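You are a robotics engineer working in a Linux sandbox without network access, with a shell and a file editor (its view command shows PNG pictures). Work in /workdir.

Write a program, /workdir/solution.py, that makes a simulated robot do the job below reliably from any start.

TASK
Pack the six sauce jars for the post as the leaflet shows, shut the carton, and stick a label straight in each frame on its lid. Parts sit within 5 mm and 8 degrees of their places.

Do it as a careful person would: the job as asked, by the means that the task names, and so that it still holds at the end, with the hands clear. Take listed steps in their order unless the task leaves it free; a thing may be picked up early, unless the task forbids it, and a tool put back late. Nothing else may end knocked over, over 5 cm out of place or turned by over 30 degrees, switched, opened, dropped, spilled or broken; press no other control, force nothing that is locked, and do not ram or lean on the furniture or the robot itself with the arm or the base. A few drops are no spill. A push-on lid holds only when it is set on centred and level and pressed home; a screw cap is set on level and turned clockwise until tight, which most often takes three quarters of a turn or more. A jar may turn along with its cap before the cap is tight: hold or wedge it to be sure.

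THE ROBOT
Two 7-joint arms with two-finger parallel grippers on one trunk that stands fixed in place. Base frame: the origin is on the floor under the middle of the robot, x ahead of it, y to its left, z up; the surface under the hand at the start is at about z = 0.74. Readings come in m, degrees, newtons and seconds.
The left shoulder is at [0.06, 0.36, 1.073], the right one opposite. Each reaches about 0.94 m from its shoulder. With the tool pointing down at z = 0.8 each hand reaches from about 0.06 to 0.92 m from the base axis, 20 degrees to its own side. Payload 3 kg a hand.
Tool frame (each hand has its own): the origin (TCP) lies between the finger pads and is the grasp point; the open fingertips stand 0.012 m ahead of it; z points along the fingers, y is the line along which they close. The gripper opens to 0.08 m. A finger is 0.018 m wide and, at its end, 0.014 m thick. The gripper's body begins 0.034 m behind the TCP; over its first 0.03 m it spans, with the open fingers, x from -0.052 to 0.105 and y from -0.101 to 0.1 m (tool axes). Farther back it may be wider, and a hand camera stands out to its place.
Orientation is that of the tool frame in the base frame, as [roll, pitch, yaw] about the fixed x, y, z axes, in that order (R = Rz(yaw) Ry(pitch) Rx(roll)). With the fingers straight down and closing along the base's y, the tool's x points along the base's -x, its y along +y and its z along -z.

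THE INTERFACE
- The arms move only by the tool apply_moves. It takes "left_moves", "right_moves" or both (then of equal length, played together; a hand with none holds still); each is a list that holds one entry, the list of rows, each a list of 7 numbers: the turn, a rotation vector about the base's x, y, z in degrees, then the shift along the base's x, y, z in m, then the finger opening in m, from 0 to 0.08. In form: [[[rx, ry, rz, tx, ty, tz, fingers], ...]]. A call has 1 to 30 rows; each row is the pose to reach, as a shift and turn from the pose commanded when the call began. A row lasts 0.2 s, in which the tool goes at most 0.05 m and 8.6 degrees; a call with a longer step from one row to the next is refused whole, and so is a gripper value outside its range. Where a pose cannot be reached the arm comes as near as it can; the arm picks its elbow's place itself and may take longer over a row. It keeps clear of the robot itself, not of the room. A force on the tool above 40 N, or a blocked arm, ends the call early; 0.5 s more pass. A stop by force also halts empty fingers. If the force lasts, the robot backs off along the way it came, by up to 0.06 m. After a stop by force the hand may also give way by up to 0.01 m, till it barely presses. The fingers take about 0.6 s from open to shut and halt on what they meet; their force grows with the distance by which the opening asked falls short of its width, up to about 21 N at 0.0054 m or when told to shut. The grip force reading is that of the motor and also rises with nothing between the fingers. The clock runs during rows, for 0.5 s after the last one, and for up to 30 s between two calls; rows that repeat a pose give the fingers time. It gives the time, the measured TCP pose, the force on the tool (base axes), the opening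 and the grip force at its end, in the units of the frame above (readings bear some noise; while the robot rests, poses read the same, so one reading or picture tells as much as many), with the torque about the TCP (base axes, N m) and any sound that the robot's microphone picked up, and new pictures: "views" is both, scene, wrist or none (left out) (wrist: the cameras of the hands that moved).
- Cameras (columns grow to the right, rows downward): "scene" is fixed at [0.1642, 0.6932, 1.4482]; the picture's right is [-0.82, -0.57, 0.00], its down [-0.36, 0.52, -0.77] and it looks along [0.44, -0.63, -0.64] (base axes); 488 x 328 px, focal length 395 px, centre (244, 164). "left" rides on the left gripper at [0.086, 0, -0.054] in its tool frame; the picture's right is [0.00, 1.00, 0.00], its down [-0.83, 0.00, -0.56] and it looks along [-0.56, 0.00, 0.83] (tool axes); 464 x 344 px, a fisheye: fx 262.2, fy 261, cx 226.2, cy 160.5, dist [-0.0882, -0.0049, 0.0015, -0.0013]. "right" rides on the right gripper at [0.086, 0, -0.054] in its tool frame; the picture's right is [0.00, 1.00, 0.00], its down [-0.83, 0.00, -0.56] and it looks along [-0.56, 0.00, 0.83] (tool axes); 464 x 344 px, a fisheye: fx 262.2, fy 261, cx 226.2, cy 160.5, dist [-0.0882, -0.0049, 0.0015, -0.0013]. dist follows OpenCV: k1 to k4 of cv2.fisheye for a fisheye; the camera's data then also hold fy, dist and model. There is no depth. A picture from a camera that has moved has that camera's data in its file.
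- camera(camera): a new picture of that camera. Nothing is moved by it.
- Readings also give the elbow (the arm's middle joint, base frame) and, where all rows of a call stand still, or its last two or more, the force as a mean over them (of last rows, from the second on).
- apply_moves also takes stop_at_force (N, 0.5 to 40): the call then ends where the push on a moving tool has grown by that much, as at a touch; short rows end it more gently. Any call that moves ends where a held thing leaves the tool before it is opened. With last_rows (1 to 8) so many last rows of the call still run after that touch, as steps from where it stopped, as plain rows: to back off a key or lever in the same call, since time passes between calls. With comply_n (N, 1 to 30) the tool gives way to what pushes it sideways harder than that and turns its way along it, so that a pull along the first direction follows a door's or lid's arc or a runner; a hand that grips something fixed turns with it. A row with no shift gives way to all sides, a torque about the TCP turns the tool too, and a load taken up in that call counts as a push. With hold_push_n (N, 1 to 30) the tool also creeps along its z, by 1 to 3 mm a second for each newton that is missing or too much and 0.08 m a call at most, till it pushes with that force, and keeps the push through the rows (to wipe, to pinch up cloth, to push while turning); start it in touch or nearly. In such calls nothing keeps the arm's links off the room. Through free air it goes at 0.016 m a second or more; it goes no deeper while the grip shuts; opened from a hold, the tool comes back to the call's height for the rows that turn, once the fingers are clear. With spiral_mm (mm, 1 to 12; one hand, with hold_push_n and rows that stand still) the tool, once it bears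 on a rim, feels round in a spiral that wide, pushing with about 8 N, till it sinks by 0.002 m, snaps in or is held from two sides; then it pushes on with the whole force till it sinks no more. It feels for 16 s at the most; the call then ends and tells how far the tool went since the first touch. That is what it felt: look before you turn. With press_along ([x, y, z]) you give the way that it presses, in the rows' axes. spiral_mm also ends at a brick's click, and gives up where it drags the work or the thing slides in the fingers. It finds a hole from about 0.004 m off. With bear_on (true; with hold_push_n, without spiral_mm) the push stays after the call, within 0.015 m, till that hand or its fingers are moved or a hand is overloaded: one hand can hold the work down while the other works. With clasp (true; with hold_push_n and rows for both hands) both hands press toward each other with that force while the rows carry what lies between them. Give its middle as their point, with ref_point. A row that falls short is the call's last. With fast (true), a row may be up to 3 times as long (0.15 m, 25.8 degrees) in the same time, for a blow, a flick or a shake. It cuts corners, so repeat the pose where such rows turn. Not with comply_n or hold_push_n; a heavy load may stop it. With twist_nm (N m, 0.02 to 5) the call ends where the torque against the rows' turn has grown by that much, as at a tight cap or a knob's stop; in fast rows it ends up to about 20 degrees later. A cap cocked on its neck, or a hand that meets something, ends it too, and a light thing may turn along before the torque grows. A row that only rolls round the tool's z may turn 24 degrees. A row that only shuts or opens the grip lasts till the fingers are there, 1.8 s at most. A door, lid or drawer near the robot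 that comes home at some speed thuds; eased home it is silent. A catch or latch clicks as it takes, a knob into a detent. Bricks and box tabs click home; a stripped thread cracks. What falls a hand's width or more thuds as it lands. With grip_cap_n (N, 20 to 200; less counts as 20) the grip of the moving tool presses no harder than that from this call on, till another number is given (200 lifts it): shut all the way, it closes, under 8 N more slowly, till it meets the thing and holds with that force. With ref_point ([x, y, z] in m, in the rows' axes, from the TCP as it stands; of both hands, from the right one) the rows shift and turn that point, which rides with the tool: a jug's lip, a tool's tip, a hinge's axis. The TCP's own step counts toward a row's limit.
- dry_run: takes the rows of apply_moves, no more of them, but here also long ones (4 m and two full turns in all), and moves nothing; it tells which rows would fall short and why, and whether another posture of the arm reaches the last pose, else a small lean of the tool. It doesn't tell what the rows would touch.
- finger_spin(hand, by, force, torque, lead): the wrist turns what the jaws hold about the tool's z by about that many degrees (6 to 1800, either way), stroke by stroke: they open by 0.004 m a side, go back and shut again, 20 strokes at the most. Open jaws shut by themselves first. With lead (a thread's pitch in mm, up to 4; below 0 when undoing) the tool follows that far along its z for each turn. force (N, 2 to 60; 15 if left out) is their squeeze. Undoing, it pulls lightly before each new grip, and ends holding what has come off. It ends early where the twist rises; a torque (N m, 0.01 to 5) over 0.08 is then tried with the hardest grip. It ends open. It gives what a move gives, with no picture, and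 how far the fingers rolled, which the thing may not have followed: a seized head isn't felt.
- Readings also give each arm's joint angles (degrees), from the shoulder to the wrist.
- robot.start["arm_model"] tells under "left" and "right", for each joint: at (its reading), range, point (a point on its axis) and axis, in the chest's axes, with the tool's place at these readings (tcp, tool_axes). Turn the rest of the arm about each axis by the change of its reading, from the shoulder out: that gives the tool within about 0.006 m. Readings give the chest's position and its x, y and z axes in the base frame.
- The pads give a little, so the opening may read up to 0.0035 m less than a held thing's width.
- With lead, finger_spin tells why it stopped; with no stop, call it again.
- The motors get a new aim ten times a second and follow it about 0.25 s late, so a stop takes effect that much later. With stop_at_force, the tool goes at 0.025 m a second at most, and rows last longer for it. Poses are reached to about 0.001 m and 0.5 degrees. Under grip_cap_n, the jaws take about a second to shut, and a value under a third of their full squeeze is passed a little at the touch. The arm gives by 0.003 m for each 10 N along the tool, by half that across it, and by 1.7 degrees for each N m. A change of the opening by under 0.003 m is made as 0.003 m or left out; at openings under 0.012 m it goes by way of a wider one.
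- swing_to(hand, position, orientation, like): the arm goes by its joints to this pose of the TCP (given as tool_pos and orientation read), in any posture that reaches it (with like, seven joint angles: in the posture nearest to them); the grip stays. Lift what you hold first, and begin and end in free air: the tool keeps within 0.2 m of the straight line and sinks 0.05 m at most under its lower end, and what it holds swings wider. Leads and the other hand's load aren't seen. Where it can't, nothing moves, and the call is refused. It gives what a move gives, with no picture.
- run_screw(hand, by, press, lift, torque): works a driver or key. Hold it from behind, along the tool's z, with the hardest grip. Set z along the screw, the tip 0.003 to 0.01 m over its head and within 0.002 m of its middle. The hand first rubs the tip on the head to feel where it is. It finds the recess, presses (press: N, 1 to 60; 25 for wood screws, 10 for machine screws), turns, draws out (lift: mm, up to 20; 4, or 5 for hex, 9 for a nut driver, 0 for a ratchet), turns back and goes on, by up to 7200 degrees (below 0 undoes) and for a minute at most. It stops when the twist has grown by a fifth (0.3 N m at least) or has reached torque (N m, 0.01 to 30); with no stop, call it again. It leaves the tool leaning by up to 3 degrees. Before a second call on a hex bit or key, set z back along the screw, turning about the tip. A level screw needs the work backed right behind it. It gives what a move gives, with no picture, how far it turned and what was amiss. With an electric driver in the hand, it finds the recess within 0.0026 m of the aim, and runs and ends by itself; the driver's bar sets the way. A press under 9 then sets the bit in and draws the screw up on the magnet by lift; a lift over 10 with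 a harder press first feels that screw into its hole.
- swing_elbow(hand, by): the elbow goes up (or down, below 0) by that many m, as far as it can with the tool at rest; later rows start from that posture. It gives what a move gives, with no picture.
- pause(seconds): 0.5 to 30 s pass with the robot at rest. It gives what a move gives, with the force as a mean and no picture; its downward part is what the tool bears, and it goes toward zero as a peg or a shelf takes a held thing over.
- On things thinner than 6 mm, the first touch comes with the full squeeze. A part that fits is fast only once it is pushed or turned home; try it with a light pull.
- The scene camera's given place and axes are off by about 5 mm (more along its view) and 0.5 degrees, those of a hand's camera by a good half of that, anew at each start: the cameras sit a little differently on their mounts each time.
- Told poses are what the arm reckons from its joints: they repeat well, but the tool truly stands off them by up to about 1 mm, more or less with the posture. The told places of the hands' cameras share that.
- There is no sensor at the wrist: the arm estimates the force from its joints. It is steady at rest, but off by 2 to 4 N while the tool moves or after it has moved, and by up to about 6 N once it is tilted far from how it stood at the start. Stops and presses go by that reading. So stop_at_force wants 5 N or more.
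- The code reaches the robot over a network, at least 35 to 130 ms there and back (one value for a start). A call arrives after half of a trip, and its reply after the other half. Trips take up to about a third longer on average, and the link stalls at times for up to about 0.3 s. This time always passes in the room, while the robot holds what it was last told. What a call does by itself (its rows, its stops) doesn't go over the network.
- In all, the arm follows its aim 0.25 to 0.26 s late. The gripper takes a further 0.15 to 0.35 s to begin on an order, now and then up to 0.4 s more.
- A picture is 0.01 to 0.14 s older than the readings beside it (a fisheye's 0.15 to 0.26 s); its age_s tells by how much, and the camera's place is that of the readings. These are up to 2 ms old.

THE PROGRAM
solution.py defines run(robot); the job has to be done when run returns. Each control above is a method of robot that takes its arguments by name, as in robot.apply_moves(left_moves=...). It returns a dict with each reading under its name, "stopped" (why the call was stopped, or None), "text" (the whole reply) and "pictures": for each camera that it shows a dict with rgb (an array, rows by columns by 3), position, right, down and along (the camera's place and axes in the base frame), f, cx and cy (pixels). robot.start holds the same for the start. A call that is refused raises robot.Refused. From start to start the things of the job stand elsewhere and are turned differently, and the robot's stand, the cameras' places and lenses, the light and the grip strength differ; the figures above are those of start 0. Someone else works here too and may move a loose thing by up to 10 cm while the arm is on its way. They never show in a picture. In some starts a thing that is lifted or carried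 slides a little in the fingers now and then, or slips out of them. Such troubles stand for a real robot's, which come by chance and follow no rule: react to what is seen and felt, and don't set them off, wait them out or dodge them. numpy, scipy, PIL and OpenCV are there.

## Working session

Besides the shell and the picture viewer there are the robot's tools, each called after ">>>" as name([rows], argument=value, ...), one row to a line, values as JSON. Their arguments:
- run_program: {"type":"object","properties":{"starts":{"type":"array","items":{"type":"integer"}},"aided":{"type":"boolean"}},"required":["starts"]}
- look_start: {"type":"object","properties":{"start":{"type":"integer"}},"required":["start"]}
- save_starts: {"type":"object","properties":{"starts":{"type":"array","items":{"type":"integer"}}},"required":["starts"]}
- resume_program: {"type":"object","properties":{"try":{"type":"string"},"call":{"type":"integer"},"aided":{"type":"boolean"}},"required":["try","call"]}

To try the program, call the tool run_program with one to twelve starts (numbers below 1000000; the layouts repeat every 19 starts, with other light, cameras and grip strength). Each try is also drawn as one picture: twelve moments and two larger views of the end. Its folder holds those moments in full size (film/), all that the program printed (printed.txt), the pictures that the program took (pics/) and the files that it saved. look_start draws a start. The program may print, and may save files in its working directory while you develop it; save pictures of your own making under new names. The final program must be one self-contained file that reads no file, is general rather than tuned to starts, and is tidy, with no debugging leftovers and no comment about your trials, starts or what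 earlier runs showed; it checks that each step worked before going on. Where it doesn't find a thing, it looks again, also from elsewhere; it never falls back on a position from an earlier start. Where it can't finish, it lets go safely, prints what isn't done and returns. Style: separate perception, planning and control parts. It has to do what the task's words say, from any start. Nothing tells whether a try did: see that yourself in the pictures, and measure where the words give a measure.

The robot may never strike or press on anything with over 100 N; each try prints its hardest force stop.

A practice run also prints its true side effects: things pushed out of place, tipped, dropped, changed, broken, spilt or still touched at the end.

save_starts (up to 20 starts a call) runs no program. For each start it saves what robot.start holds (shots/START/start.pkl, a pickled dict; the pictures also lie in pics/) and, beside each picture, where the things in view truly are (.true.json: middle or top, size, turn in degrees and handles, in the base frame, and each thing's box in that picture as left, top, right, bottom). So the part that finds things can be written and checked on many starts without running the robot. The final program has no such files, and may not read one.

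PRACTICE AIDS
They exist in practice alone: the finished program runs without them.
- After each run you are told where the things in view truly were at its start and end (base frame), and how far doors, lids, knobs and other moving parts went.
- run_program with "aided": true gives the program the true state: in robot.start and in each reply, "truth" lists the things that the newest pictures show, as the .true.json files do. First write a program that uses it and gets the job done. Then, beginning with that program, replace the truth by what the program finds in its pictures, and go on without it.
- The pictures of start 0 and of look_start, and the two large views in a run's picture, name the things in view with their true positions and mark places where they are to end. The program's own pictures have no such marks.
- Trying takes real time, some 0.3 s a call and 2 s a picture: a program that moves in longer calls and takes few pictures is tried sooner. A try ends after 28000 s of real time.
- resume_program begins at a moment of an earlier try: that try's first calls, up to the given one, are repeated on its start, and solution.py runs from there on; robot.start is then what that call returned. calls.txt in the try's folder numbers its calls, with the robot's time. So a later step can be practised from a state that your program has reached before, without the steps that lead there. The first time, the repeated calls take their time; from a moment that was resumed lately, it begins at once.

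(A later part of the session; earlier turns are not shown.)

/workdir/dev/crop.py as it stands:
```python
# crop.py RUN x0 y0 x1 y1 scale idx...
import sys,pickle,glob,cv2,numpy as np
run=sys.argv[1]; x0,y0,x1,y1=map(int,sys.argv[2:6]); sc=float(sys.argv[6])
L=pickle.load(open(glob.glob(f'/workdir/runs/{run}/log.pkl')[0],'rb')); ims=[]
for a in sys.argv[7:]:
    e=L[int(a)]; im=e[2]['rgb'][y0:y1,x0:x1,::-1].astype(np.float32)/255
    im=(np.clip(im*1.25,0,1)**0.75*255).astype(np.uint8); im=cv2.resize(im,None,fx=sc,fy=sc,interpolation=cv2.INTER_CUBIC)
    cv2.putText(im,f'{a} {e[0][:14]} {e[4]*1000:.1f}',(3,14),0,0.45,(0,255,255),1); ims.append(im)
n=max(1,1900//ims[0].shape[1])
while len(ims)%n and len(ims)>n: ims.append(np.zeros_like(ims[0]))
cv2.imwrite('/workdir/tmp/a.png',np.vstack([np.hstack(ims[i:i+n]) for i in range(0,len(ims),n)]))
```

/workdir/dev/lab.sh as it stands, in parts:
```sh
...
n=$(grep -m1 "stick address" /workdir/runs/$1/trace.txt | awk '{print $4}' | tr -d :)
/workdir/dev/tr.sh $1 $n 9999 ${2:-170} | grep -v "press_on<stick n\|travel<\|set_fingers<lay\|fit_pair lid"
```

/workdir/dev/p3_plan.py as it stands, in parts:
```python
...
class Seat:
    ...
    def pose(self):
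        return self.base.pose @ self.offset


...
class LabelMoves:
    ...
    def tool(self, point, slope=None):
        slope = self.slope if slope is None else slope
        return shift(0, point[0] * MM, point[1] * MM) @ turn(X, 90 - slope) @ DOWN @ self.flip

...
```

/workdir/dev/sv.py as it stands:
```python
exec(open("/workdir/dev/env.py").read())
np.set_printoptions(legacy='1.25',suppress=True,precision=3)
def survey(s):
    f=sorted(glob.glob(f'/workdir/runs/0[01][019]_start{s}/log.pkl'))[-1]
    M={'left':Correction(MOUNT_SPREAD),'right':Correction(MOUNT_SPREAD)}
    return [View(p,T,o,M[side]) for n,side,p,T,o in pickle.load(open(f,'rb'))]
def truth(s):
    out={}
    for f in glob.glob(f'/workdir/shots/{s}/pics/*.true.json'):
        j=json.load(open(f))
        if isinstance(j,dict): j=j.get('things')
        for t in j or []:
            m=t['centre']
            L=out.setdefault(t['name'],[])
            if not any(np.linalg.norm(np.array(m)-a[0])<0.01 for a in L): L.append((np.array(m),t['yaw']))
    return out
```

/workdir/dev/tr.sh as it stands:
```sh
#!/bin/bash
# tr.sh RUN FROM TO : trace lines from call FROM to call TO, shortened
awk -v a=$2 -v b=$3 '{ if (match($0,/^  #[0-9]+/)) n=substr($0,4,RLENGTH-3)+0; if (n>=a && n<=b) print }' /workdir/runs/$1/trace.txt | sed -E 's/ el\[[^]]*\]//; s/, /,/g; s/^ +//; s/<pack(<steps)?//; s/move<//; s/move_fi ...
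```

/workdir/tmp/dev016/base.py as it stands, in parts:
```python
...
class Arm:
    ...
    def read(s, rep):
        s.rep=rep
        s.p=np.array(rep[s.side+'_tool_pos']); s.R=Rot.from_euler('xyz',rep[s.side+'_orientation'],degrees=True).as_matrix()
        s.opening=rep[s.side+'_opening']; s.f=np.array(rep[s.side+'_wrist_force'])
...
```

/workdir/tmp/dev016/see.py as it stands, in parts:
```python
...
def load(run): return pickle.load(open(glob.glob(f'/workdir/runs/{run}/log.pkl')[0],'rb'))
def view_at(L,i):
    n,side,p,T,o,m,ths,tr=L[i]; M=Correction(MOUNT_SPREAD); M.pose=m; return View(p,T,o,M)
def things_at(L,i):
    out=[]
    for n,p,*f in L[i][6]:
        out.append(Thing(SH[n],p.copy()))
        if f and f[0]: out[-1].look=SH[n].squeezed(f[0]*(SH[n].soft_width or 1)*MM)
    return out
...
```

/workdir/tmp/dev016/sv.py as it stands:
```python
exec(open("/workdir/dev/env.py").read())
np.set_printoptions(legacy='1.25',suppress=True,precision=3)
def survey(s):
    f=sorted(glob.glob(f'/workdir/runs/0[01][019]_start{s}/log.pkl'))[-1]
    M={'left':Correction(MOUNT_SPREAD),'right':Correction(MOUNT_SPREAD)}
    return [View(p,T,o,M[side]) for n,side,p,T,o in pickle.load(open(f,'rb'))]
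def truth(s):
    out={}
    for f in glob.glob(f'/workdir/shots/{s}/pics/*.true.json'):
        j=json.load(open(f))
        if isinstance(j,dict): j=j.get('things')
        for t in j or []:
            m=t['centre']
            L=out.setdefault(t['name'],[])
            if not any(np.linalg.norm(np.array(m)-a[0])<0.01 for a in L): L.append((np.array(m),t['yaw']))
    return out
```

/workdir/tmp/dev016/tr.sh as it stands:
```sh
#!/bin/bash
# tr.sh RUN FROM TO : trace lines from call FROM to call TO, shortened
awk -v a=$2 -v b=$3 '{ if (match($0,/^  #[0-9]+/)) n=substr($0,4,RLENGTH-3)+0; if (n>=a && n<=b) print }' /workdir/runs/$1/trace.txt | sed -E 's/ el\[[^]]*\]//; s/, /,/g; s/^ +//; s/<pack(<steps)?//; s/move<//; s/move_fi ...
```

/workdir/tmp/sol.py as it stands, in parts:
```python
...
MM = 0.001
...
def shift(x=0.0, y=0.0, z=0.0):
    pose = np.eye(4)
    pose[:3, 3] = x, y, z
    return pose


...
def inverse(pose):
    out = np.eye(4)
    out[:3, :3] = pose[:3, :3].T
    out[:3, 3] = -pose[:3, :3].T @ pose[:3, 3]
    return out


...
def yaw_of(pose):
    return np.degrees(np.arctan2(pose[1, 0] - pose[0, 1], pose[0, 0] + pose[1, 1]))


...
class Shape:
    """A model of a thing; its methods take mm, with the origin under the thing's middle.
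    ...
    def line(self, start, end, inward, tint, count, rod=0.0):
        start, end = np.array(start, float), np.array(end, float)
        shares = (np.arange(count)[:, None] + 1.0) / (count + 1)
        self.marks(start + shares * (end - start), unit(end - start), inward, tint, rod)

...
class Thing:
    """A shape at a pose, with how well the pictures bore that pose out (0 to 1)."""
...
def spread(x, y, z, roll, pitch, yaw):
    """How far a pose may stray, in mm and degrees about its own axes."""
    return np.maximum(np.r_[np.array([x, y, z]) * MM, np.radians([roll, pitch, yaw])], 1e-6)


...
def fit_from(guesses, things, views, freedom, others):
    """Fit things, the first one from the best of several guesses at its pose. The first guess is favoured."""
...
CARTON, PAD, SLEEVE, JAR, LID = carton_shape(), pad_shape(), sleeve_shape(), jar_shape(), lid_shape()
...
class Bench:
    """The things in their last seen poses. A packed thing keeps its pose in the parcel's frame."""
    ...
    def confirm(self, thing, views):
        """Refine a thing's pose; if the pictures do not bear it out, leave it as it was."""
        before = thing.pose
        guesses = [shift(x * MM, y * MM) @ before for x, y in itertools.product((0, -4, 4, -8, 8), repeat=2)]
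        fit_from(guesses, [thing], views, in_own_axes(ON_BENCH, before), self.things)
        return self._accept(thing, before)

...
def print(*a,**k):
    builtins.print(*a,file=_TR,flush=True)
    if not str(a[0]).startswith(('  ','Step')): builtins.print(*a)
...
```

```bash
cd /workdir; dev/tr.sh 022_start13 0 200 140 | grep -v "PIC\|press_on<[a-z_]* n\|travel<\|fit_pair lid" | sed -E 's/set_fingers<//; s/\["stopped in (row [0-9]+).*/\1/'; grep PIC runs/022_start13/trace.txt | awk '{print $1,$3}' | tr '\n' ';'
```

```text
Step: restore.
confirm lid -> True sup 0.77/264 [626.4 50.2 764.0 | 0 0 -93.9] moved [-0.1 0.1 0 | 0 0 0] TRUE-est [0.6,-0.2,0] yaw -0.1
fit_pair address label -> True sup 0.80/45 [629.8 104.1 898.7 | -90.1 0.5 -93.7] moved [0.7 0.7 0 | 0 0 0.8] TRUE-est [0.2,-0.1,7.3] yaw -0.
slide address label [-1.2 0 0.7 | 0 0.8 0]
#6 t855.5 l lay<leaflet_steps n7 [638.2 105.9 916.6 | 154.8 0.7 85.9] e[0.5,0.1,-0.2] F[1.5,-0.3,0.8] op0.0003 gf43.6 
#7 t860.6 l lay<leaflet_steps n23 [607.9 107.8 860.2 | 154.8 0.7 85.9] e[0.5,-0.1,0.3] F[3.3,0.3,2.3] op0.0003 gf43.4 
#8 t862.6 l lay<leaflet_steps n7 [606.4 107.7 851.1 | 154.8 0.7 85.9] e[-0.5,-0.2,-0.3] F[1.0,-0.2,1.7] op0.0003 gf43.9 
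#9 t864.2 l open_one_finger<let_go n3 [610.0 107.2 852.7 | 154.9 0.7 85.9] e[0.3,-0.5,0] F[1.4,1.1,0.9] op0.0066 gf0.1 
#11 t865.9 l open_one_finger<let_go n3 [612.1 107.7 854.0 | 154.9 0.7 85.9] e[-0.5,0.2,-0.1] F[0.4,-1.9,-0.9] op0.0129 gf0.5 
#12 t867.2 l open_one_finger<let_go n3 [615.8 107.4 855.5 | 154.9 0.7 85.9] e[0.2,0.1,0] F[1.3,0.3,-0.6] op0.0199 gf0.0 
#14 t868.7 l open_one_finger<let_go n3 [618.4 106.8 856.9 | 154.9 0.7 85.9] e[-0.1,-0.3,0.1] F[0.8,1.7,-0.1] op0.0259 gf0.3 
#15 t875.2 l let_go<leaflet_steps n30 [610.3 106.8 847.9 | -175.9 -0.1 86.0] e[-0.6,0.4,-0.3] F[1.4,0.4,1.3] op0.0259 gf0.0 
#17 t876.3 l let_go<leaflet_steps n2 [611.6 106.6 847.9 | -175.9 -0.1 86.0] e[0.7,0.2,-0.3] F[1.1,0,-0.3] op0.0259 gf0.1 
#19 t877.8 l let_go<leaflet_steps n6 [611.7 106.5 845.4 | -175.9 -0.1 86.0] e[0.8,0.1,4.2] F[0.4,1.0,0.8] op0.0259 gf0.1 row 4
#21 t879.5 l open_one_finger<let_go n3 [608.0 106.5 845.8 | -175.9 -0.1 86.0] e[-0.7,-0.2,0.2] F[0.5,1.8,2.0] op0.0318 gf0.1 
#23 t881.1 l open_one_finger<let_go n3 [605.3 106.8 845.9 | -175.9 -0.1 86.0] e[-0.4,-0.1,0.1] F[1.9,0.7,0.8] op0.0378 gf0.1 
#24 t882.7 l open_one_finger<let_go n3 [602.4 107.5 846.2 | -175.9 -0.1 86.0] e[-0.3,0.4,0.2] F[2.0,1.5,1.0] op0.0437 gf0.0 
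#26 t884.1 l open_one_finger<let_go n3 [598.9 107.1 846.4 | -176.0 -0.1 86.0] e[-0.8,-0.2,0.1] F[1.3,0.9,0.4] op0.05 gf0.1 
#27 t887.5 l let_go<leaflet_steps n14 [599.7 107.0 936.4 | -175.9 -0.1 86.0] e[0.2,-0.3,0.1] F[1.0,0.4,-0.5] op0.05 gf0.0 
#29 t889.1 l let_go<leaflet_steps n2 [599.7 107.1 936.3 | -175.9 -0.1 86.0] e[0.2,-0.1,0] F[1.0,0.4,-0.6] op0.0 gf34.0 
confirm lid -> True sup 0.79/248 [626.1 49.4 764.0 | 0 0 -94.8] moved [0.9 -0.2 0 | 0 0 -1.0] TRUE-est [0.9,-0.4,0] yaw -0.2
confirm address label -> True sup 1.00/64 [626.4 104.8 831.2 | 0 0 -94.3] moved [-0.3 -4.4 0 | 0 0 0.6] TRUE-est [0.6,0.2,-0.2] yaw 0.3
straight True
Step: the fragile label.
STATE after call 41: stick fragile label
confirm fragile label -> True sup 1.00/52 [892.7 275.9 826.0 | 0 0 -68.3] moved [-1.9 1.6 0 | 0 0 0] TRUE-est [0.3,0.1,-1.0] yaw 0.3
#45 t919.9 l pinch_tab<peel n17 [875.0 269.1 830.3 | 148.8 13.7 103.6] e[-0.1,0.2,0.2] F[2.3,1.4,0] op0.0437 gf0.1 
#46 t922.9 l pinch_tab<peel n12 [886.0 273.6 850.5 | 148.8 13.7 103.6] e[0.2,0.4,0] F[2.3,0.7,0.6] op0.0437 gf0.1 
#47 t924.2 l pinch_tab<peel n3 [883.7 272.9 849.3 | 148.8 13.7 103.6] e[0,0.5,-0.1] F[3.5,1.5,1.6] op0.0374 gf0.0 
#48 t925.8 l pinch_tab<peel n3 [881.7 271.7 847.7 | 149.0 14.2 103.7] e[0,0.2,-0.5] F[3.4,1.6,2.8] op0.0315 gf0.2 
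#49 t927.3 l pinch_tab<peel n3 [879.8 270.5 847.5 | 149.0 14.2 103.7] e[0.1,-0.2,0.4] F[4.3,0.8,2.9] op0.0255 gf0.0 
#50 t928.9 l pinch_tab<peel n3 [878.0 269.9 846.5 | 149.3 13.7 103.4] e[0.3,0,0.6] F[4.4,0.2,2.2] op0.0185 gf0.0 
#51 t930.3 l pinch_tab<peel n3 [875.8 269.6 844.3 | 149.3 13.7 103.4] e[0.2,0.5,-0.4] F[2.9,-0.1,0.7] op0.0126 gf0.1 
#52 t932.1 l pinch_tab<peel n3 [873.4 267.9 843.3 | 148.9 13.8 103.4] e[-0.2,-0.4,-0.1] F[2.0,4.3,0.6] op0.007 gf0.3 
#53 t933.7 l pinch_tab<peel n3 [871.4 267.3 842.2 | 148.8 13.7 103.3] e[-0.2,-0.2,0] F[4.1,1.9,4.5] op0.0007 gf44.3 
#54 t934.6 l pinch_tab<peel n2 [871.3 267.3 842.4 | 148.9 13.8 103.3] e[-0.3,-0.2,0.2] F[2.7,1.5,3.9] op0.0003 gf43.8 
#55 t941.2 l peel<stick n30 [893.6 276.2 915.8 | 149.0 13.8 103.9] e[0,-0.1,-0.4] F[2.9,0.2,1.4] op0.0003 gf43.5 
#56 t942.6 l peel<stick n4 [893.6 275.9 923.2 | 148.9 13.8 103.8] e[0,-0.4,-0.5] F[1.7,0.6,2.2] op0.0003 gf43.7 
confirm lid -> True sup 0.70/247 [626.0 49.5 764.0 | 0 0 -94.8] moved [-0.1 -0.1 0 | 0 0 0.1] TRUE-est [1.0,-0.5,0] yaw -0.2
fit_pair fragile label -> True sup 0.77/43 [621.4 -5.1 903.0 | -90.3 0.1 -95.0] moved [-0.4 -3.9 0 | 0 0.1 0.3] TRUE-est [-0.4,-0.9,8.0] yaw
slide fragile label [-0.9 0 -3.8 | 0 0.3 0.1]
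#61 t955.5 l lay<stick n7 [629.9 -6.1 914.5 | 154.5 14.9 78.5] e[-0.1,0.1,0] F[2.7,0.6,1.0] op0.0003 gf43.9 
#62 t960.9 l lay<stick n24 [599.8 -3.5 858.5 | 153.9 14.9 78.3] e[0,0.2,1.0] F[2.8,-0.1,5.5] op0.0003 gf43.9 
#63 t962.7 l lay<stick n6 [599.5 -3.4 852.4 | 153.8 14.9 78.3] e[0.2,0.3,0.6] F[1.3,0.6,5.9] op0.0007 gf44.0 
#64 t964.0 l open_one_finger<let_go n3 [602.1 -3.8 853.1 | 154.1 14.5 78.3] e[0.4,0,0] F[2.3,2.6,1.9] op0.0056 gf0.1 
#65 t965.6 l open_one_finger<let_go n3 [603.8 -4.4 854.1 | 154.1 14.5 78.3] e[-0.2,-0.4,-0.1] F[1.7,2.0,1.0] op0.0105 gf0.1 
#66 t967.2 l open_one_finger<let_go n3 [606.1 -4.2 855.4 | 154.1 14.5 78.3] e[-0.2,0,0.1] F[1.6,1.6,0.7] op0.0157 gf0.0 
#68 t968.6 l open_one_finger<let_go n3 [608.9 -4.7 856.7 | 154.1 14.5 78.3] e[0.3,-0.3,0.4] F[2.9,0.2,-0.7] op0.0206 gf0.0 
#69 t975.2 l let_go<stick n30 [605.5 -3.8 850.0 | -178.7 16.2 85.5] e[0.1,0.2,-0.8] F[1.8,-0.2,0.2] op0.0206 gf0.0 
#71 t976.8 l let_go<stick n5 [605.5 -3.7 850.1 | -175.8 15.8 86.3] e[0.5,0.3,-0.1] F[0.4,0.3,0.9] op0.0206 gf0.0 
#73 t978.5 l let_go<stick n6 [605.4 -3.8 847.2 | -176.1 15.7 86.3] e[0.4,0.2,4.0] F[3.2,0.7,0.3] op0.0206 gf0.1 row 5
#75 t980.2 l open_one_finger<let_go n3 [603.3 -3.4 847.4 | -176.1 15.7 86.3] e[0.8,0.2,0] F[3.8,0.2,0.8] op0.0266 gf0.1 
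#77 t981.8 l open_one_finger<let_go n3 [600.4 -3.6 847.5 | -176.1 15.7 86.3] e[0.9,-0.3,-0.1] F[3.7,0.5,1.7] op0.0325 gf0.0 
#78 t983.1 l open_one_finger<let_go n3 [597.2 -2.7 847.7 | -176.1 15.7 86.3] e[0.6,0.4,-0.1] F[4.2,1.4,0.3] op0.0385 gf0.0 
#80 t984.6 l open_one_finger<let_go n3 [594.0 -3.1 847.9 | -176.1 15.7 86.3] e[0.3,-0.3,-0.1] F[4.3,1.1,1.0] op0.0437 gf0.0 
#81 t986.2 l open_one_finger<let_go n3 [590.6 -2.7 848.0 | -176.1 15.7 86.3] e[-0.2,-0.1,-0.2] F[3.6,-0.8,1.4] op0.0497 gf0.2 
#83 t989.6 l let_go<stick n14 [589.9 -3.0 938.1 | -176.1 15.7 86.3] e[-0.8,-0.4,0] F[0.7,0.7,0.1] op0.0497 gf0.0 
#85 t991.2 l let_go<stick n2 [590.8 -3.3 937.8 | -176.1 15.7 86.3] e[0.3,-0.6,-0.3] F[-0.2,1.0,-0.2] op0.0 gf33.2 
confirm lid -> True sup 0.63/270 [630.1 47.7 764.0 | 0 0 -92.8] moved [1.5 4.3 0 | 0 0 1.9] TRUE-est [0.9,-0.7,0] yaw -0.2
confirm fragile label -> True sup 1.00/77 [620.3 -7.6 831.2 | 0 0 -93.5] moved [0.7 -7.1 0 | 0 0 -0.7] TRUE-est [0.7,-0.4,-0.2] yaw -0.5
confirm lid -> True sup 0.65/278 [630.5 47.2 764.0 | 0 0 -92.8] moved [0.4 0.4 0 | 0 0 0] TRUE-est [0.5,-0.2,0] yaw -0.2
confirm fragile label -> True sup 1.00/77 [620.7 -8.0 831.2 | 0 0 -93.5] moved [0.7 -7.0 0 | 0 0 -0.7] TRUE-est [0.3,0,-0.2] yaw 0.5
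Not done: the fragile label is not seen straight in its frame.
cpu 4.741762655
#4 0;#5 1;#10 2;#13 3;#16 4;#18 5;#20 6;#22 7;#25 8;#28 9;#40 10;#41 11;#44 12;#59 13;#60 14;#67 15;#70 16;#72 17;#74 18;#76 19;#79 20;#82 21;#84 22;#96 23;#97 24;#108 25;#109 26;
```

```bash
cd /workdir; python3 dev/crop.py 022_start13 110 20 380 270 1.7 2 3 4 5 6 7 8 9
```

```text
(no output)
```

View /workdir/tmp/a.png

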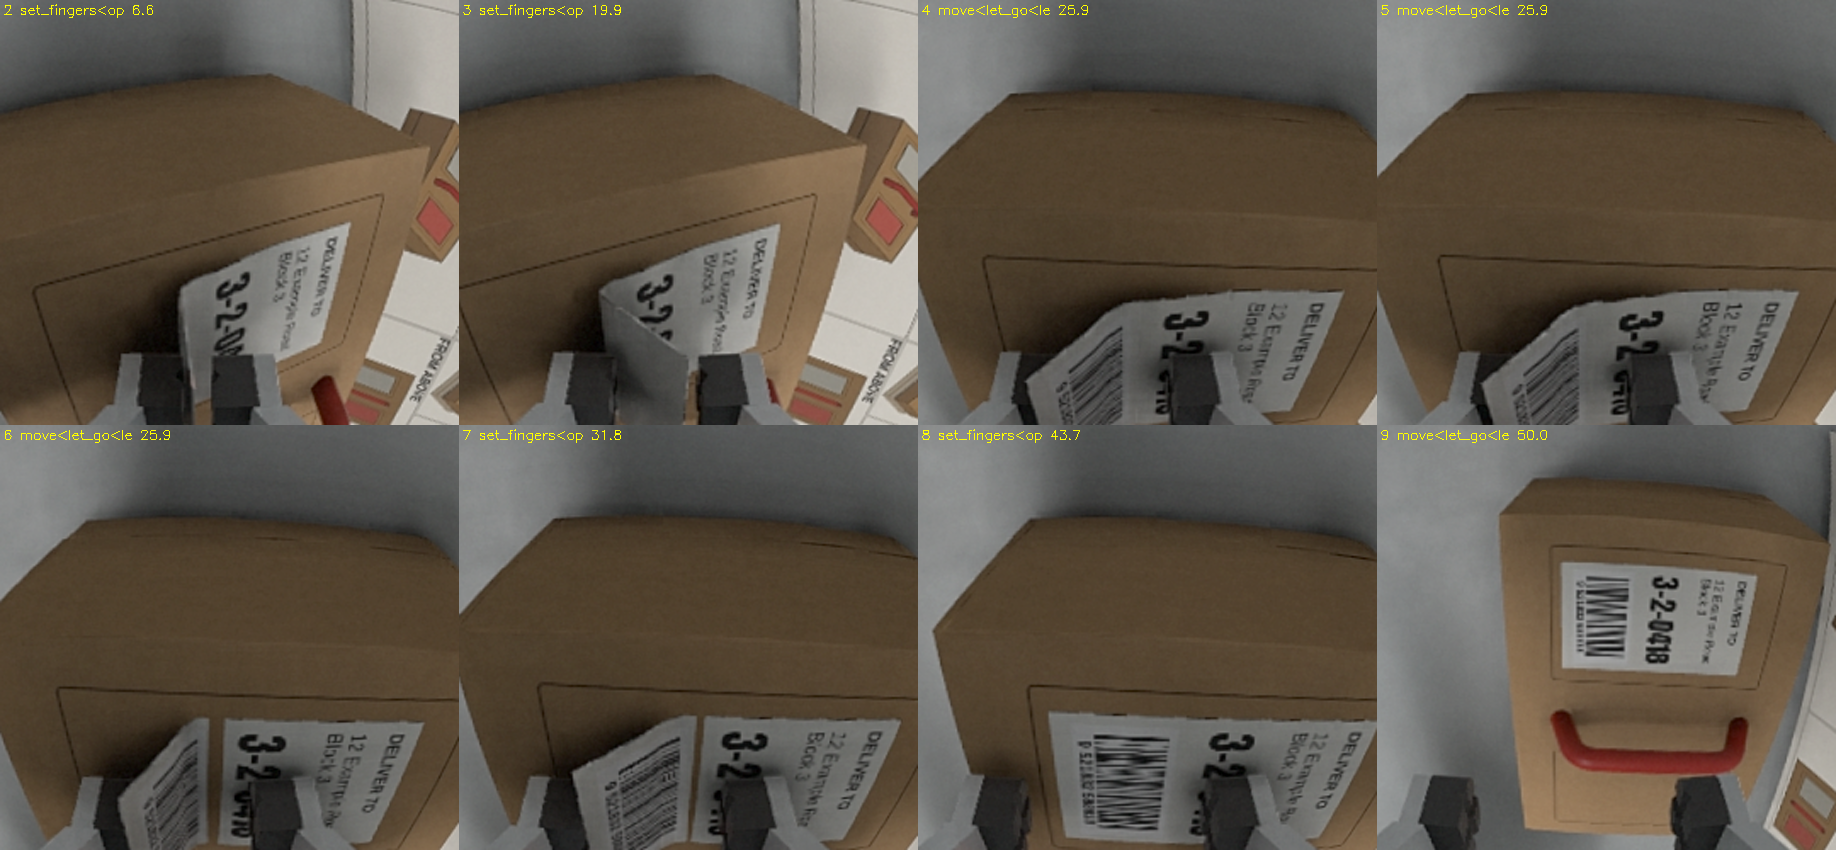

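```bash
cd /workdir; cat > dev/t14.py <<'EOF'
# far end of the label relative to its frame at each picture; t14.py RUN framex idx...
import sys
run=sys.argv[1]; fx=float(sys.argv[2]); idx=[int(a) for a in sys.argv[3:]]; sys.argv=['x']
exec(open('dev/see.py').read())
L=load(run)
far=Shape('far',360); tint='light' if fx<0 else 'red'
far.line((-25,40,0),(25,40,0),-Y,tint,24)
for s in (-1,1): far.line((s*25,16,0),(s*25,40,0),-s*X,tint,10)
for i in idx:
    v=view_at(L,i); lid=[t for t in things_at(L,i) if t.shape is LID][0]; p0=lid.pose
    b=Bench(); b.things=[lid]; b.parcel=lid; b.confirm(lid,[v])
    fr=lid.pose@shift(fx*MM,0,0.0672); t=Thing(far,fr)
    fit_from([fr@shift(0,y*MM) for y in (0,-3,-6,3,6,-9)],[t],[v],spread(5,10,0,0,0,5),[])
    d=inverse(fr)@t.pose; tool=inverse(fr)@L[i][3]
    tr=[c for c in L[i][7] or [] if c['name']=='carton lid']
    print(i,L[i][0][:22],'op %.1f'%(L[i][4]*1000),'lid',np.round((inverse(p0)@lid.pose)[:2,3]*1000,1),'%.2f'%lid.support,'far',np.round(d[:2,3]*1000,1),'%.1f'%yaw_of(d),'%.2f/%d'%(t.support,t.marks_seen),'tool',np.round(tool[:3,3]*1000,1), tr[0]['centre'] if tr else '')
EOF
python3 dev/t14.py 020_start13 -55 3 4 5 6 7 8 9 10; python3 dev/t14.py 022_start13 -55 2 3 4 5 6 7 8 9 10
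```

```text
Traceback (most recent call last):
  File "/workdir/dev/t14.py", line 5, in <module>
    L=load(run)
  File "<string>", line 4, in load
IndexError: list index out of range
Traceback (most recent call last):
  File "/workdir/dev/t14.py", line 5, in <module>
    L=load(run)
  File "<string>", line 4, in load
IndexError: list index out of range
```

```bash
cd /workdir; ls dev tmp runs | head -150; cat dev/t14.py
```

```text
dev:
base.py
build.sh
crop.py
d0.py
e1.py
e2.py
e3.py
e4.py
e5.py
e6.py
e7.py
e8.py
ed.py
env.py
held.py
lab.sh
mkresume.py
mont.py
p0_geom.py
p1_view.py
p2_things.py
p2b_bench.py
p3_plan.py
p4_control.py
p5_job.py
see.py
show.py
sv.py
t1.py
t10.py
t11.py
t12.py
t13.py
t14.py
t2.py
t3.py
t4.py
t5.py
t6.py
t7.py
t8.py
t9.py
tail.py
tools.py
tr.sh
x_control.py
xlabel.py
xstate.py

runs:
002_start4
003_start0
004_start0
005_start0
006_start0
007_start0
008_start0
009_start1
009_start8
010_start0
010_start10
010_start11
010_start12
010_start13
010_start2
010_start3
010_start4
010_start5
010_start6
010_start7
010_start9
011_start14
011_start15
011_start16
011_start17
011_start18
012_start0
013_start0
013_start1
013_start13
013_start5
014_start0
014_start1
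014_start13
014_start5
015_start0
015_start1
015_start13
015_start5
016_start1
016_start13
016_start2
016_start7
017_start1
018_start13
018_start16
018_start2
018_start8
019_start1
019_start13
019_start2
019_start8
020_start13
021_start22
021_start23
021_start25
021_start35
022_start13

tmp:
a.png
b.png
c.png
cand0.pkl
cand10.pkl
d.png
dev016
mont0.png
mont1.png
mounts0.pkl
o0.txt
o1.txt
o2.txt
p3_021.py
p4_021.py
p5_021.py
q.py
r7.py
s0_left.png
s0_right.png
s0_scene.png
sol.py
stock0.pkl
stock1.pkl
stock10.pkl
stock11.pkl
stock12.pkl
stock13.pkl
stock14.pkl
stock15.pkl
stock16.pkl
stock17.pkl
stock18.pkl
stock2.pkl
stock3.pkl
stock4.pkl
stock5.pkl
stock6.pkl
stock7.pkl
# far end of the label relative to its frame at each picture; t14.py RUN framex idx...
import sys
run=sys.argv[1]; fx=float(sys.argv[2]); idx=[int(a) for a in sys.argv[3:]]; sys.argv=['x']
exec(open('dev/see.py').read())
L=load(run)
far=Shape('far',360); tint='light' if fx<0 else 'red'
far.line((-25,40,0),(25,40,0),-Y,tint,24)
for s in (-1,1): far.line((s*25,16,0),(s*25,40,0),-s*X,tint,10)
for i in idx:
    v=view_at(L,i); lid=[t for t in things_at(L,i) if t.shape is LID][0]; p0=lid.pose
    b=Bench(); b.things=[lid]; b.parcel=lid; b.confirm(lid,[v])
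    fr=lid.pose@shift(fx*MM,0,0.0672); t=Thing(far,fr)
    fit_from([fr@shift(0,y*MM) for y in (0,-3,-6,3,6,-9)],[t],[v],spread(5,10,0,0,0,5),[])
    d=inverse(fr)@t.pose; tool=inverse(fr)@L[i][3]
    tr=[c for c in L[i][7] or [] if c['name']=='carton lid']
    print(i,L[i][0][:22],'op %.1f'%(L[i][4]*1000),'lid',np.round((inverse(p0)@lid.pose)[:2,3]*1000,1),'%.2f'%lid.support,'far',np.round(d[:2,3]*1000,1),'%.1f'%yaw_of(d),'%.2f/%d'%(t.support,t.marks_seen),'tool',np.round(tool[:3,3]*1000,1), tr[0]['centre'] if tr else '')
```

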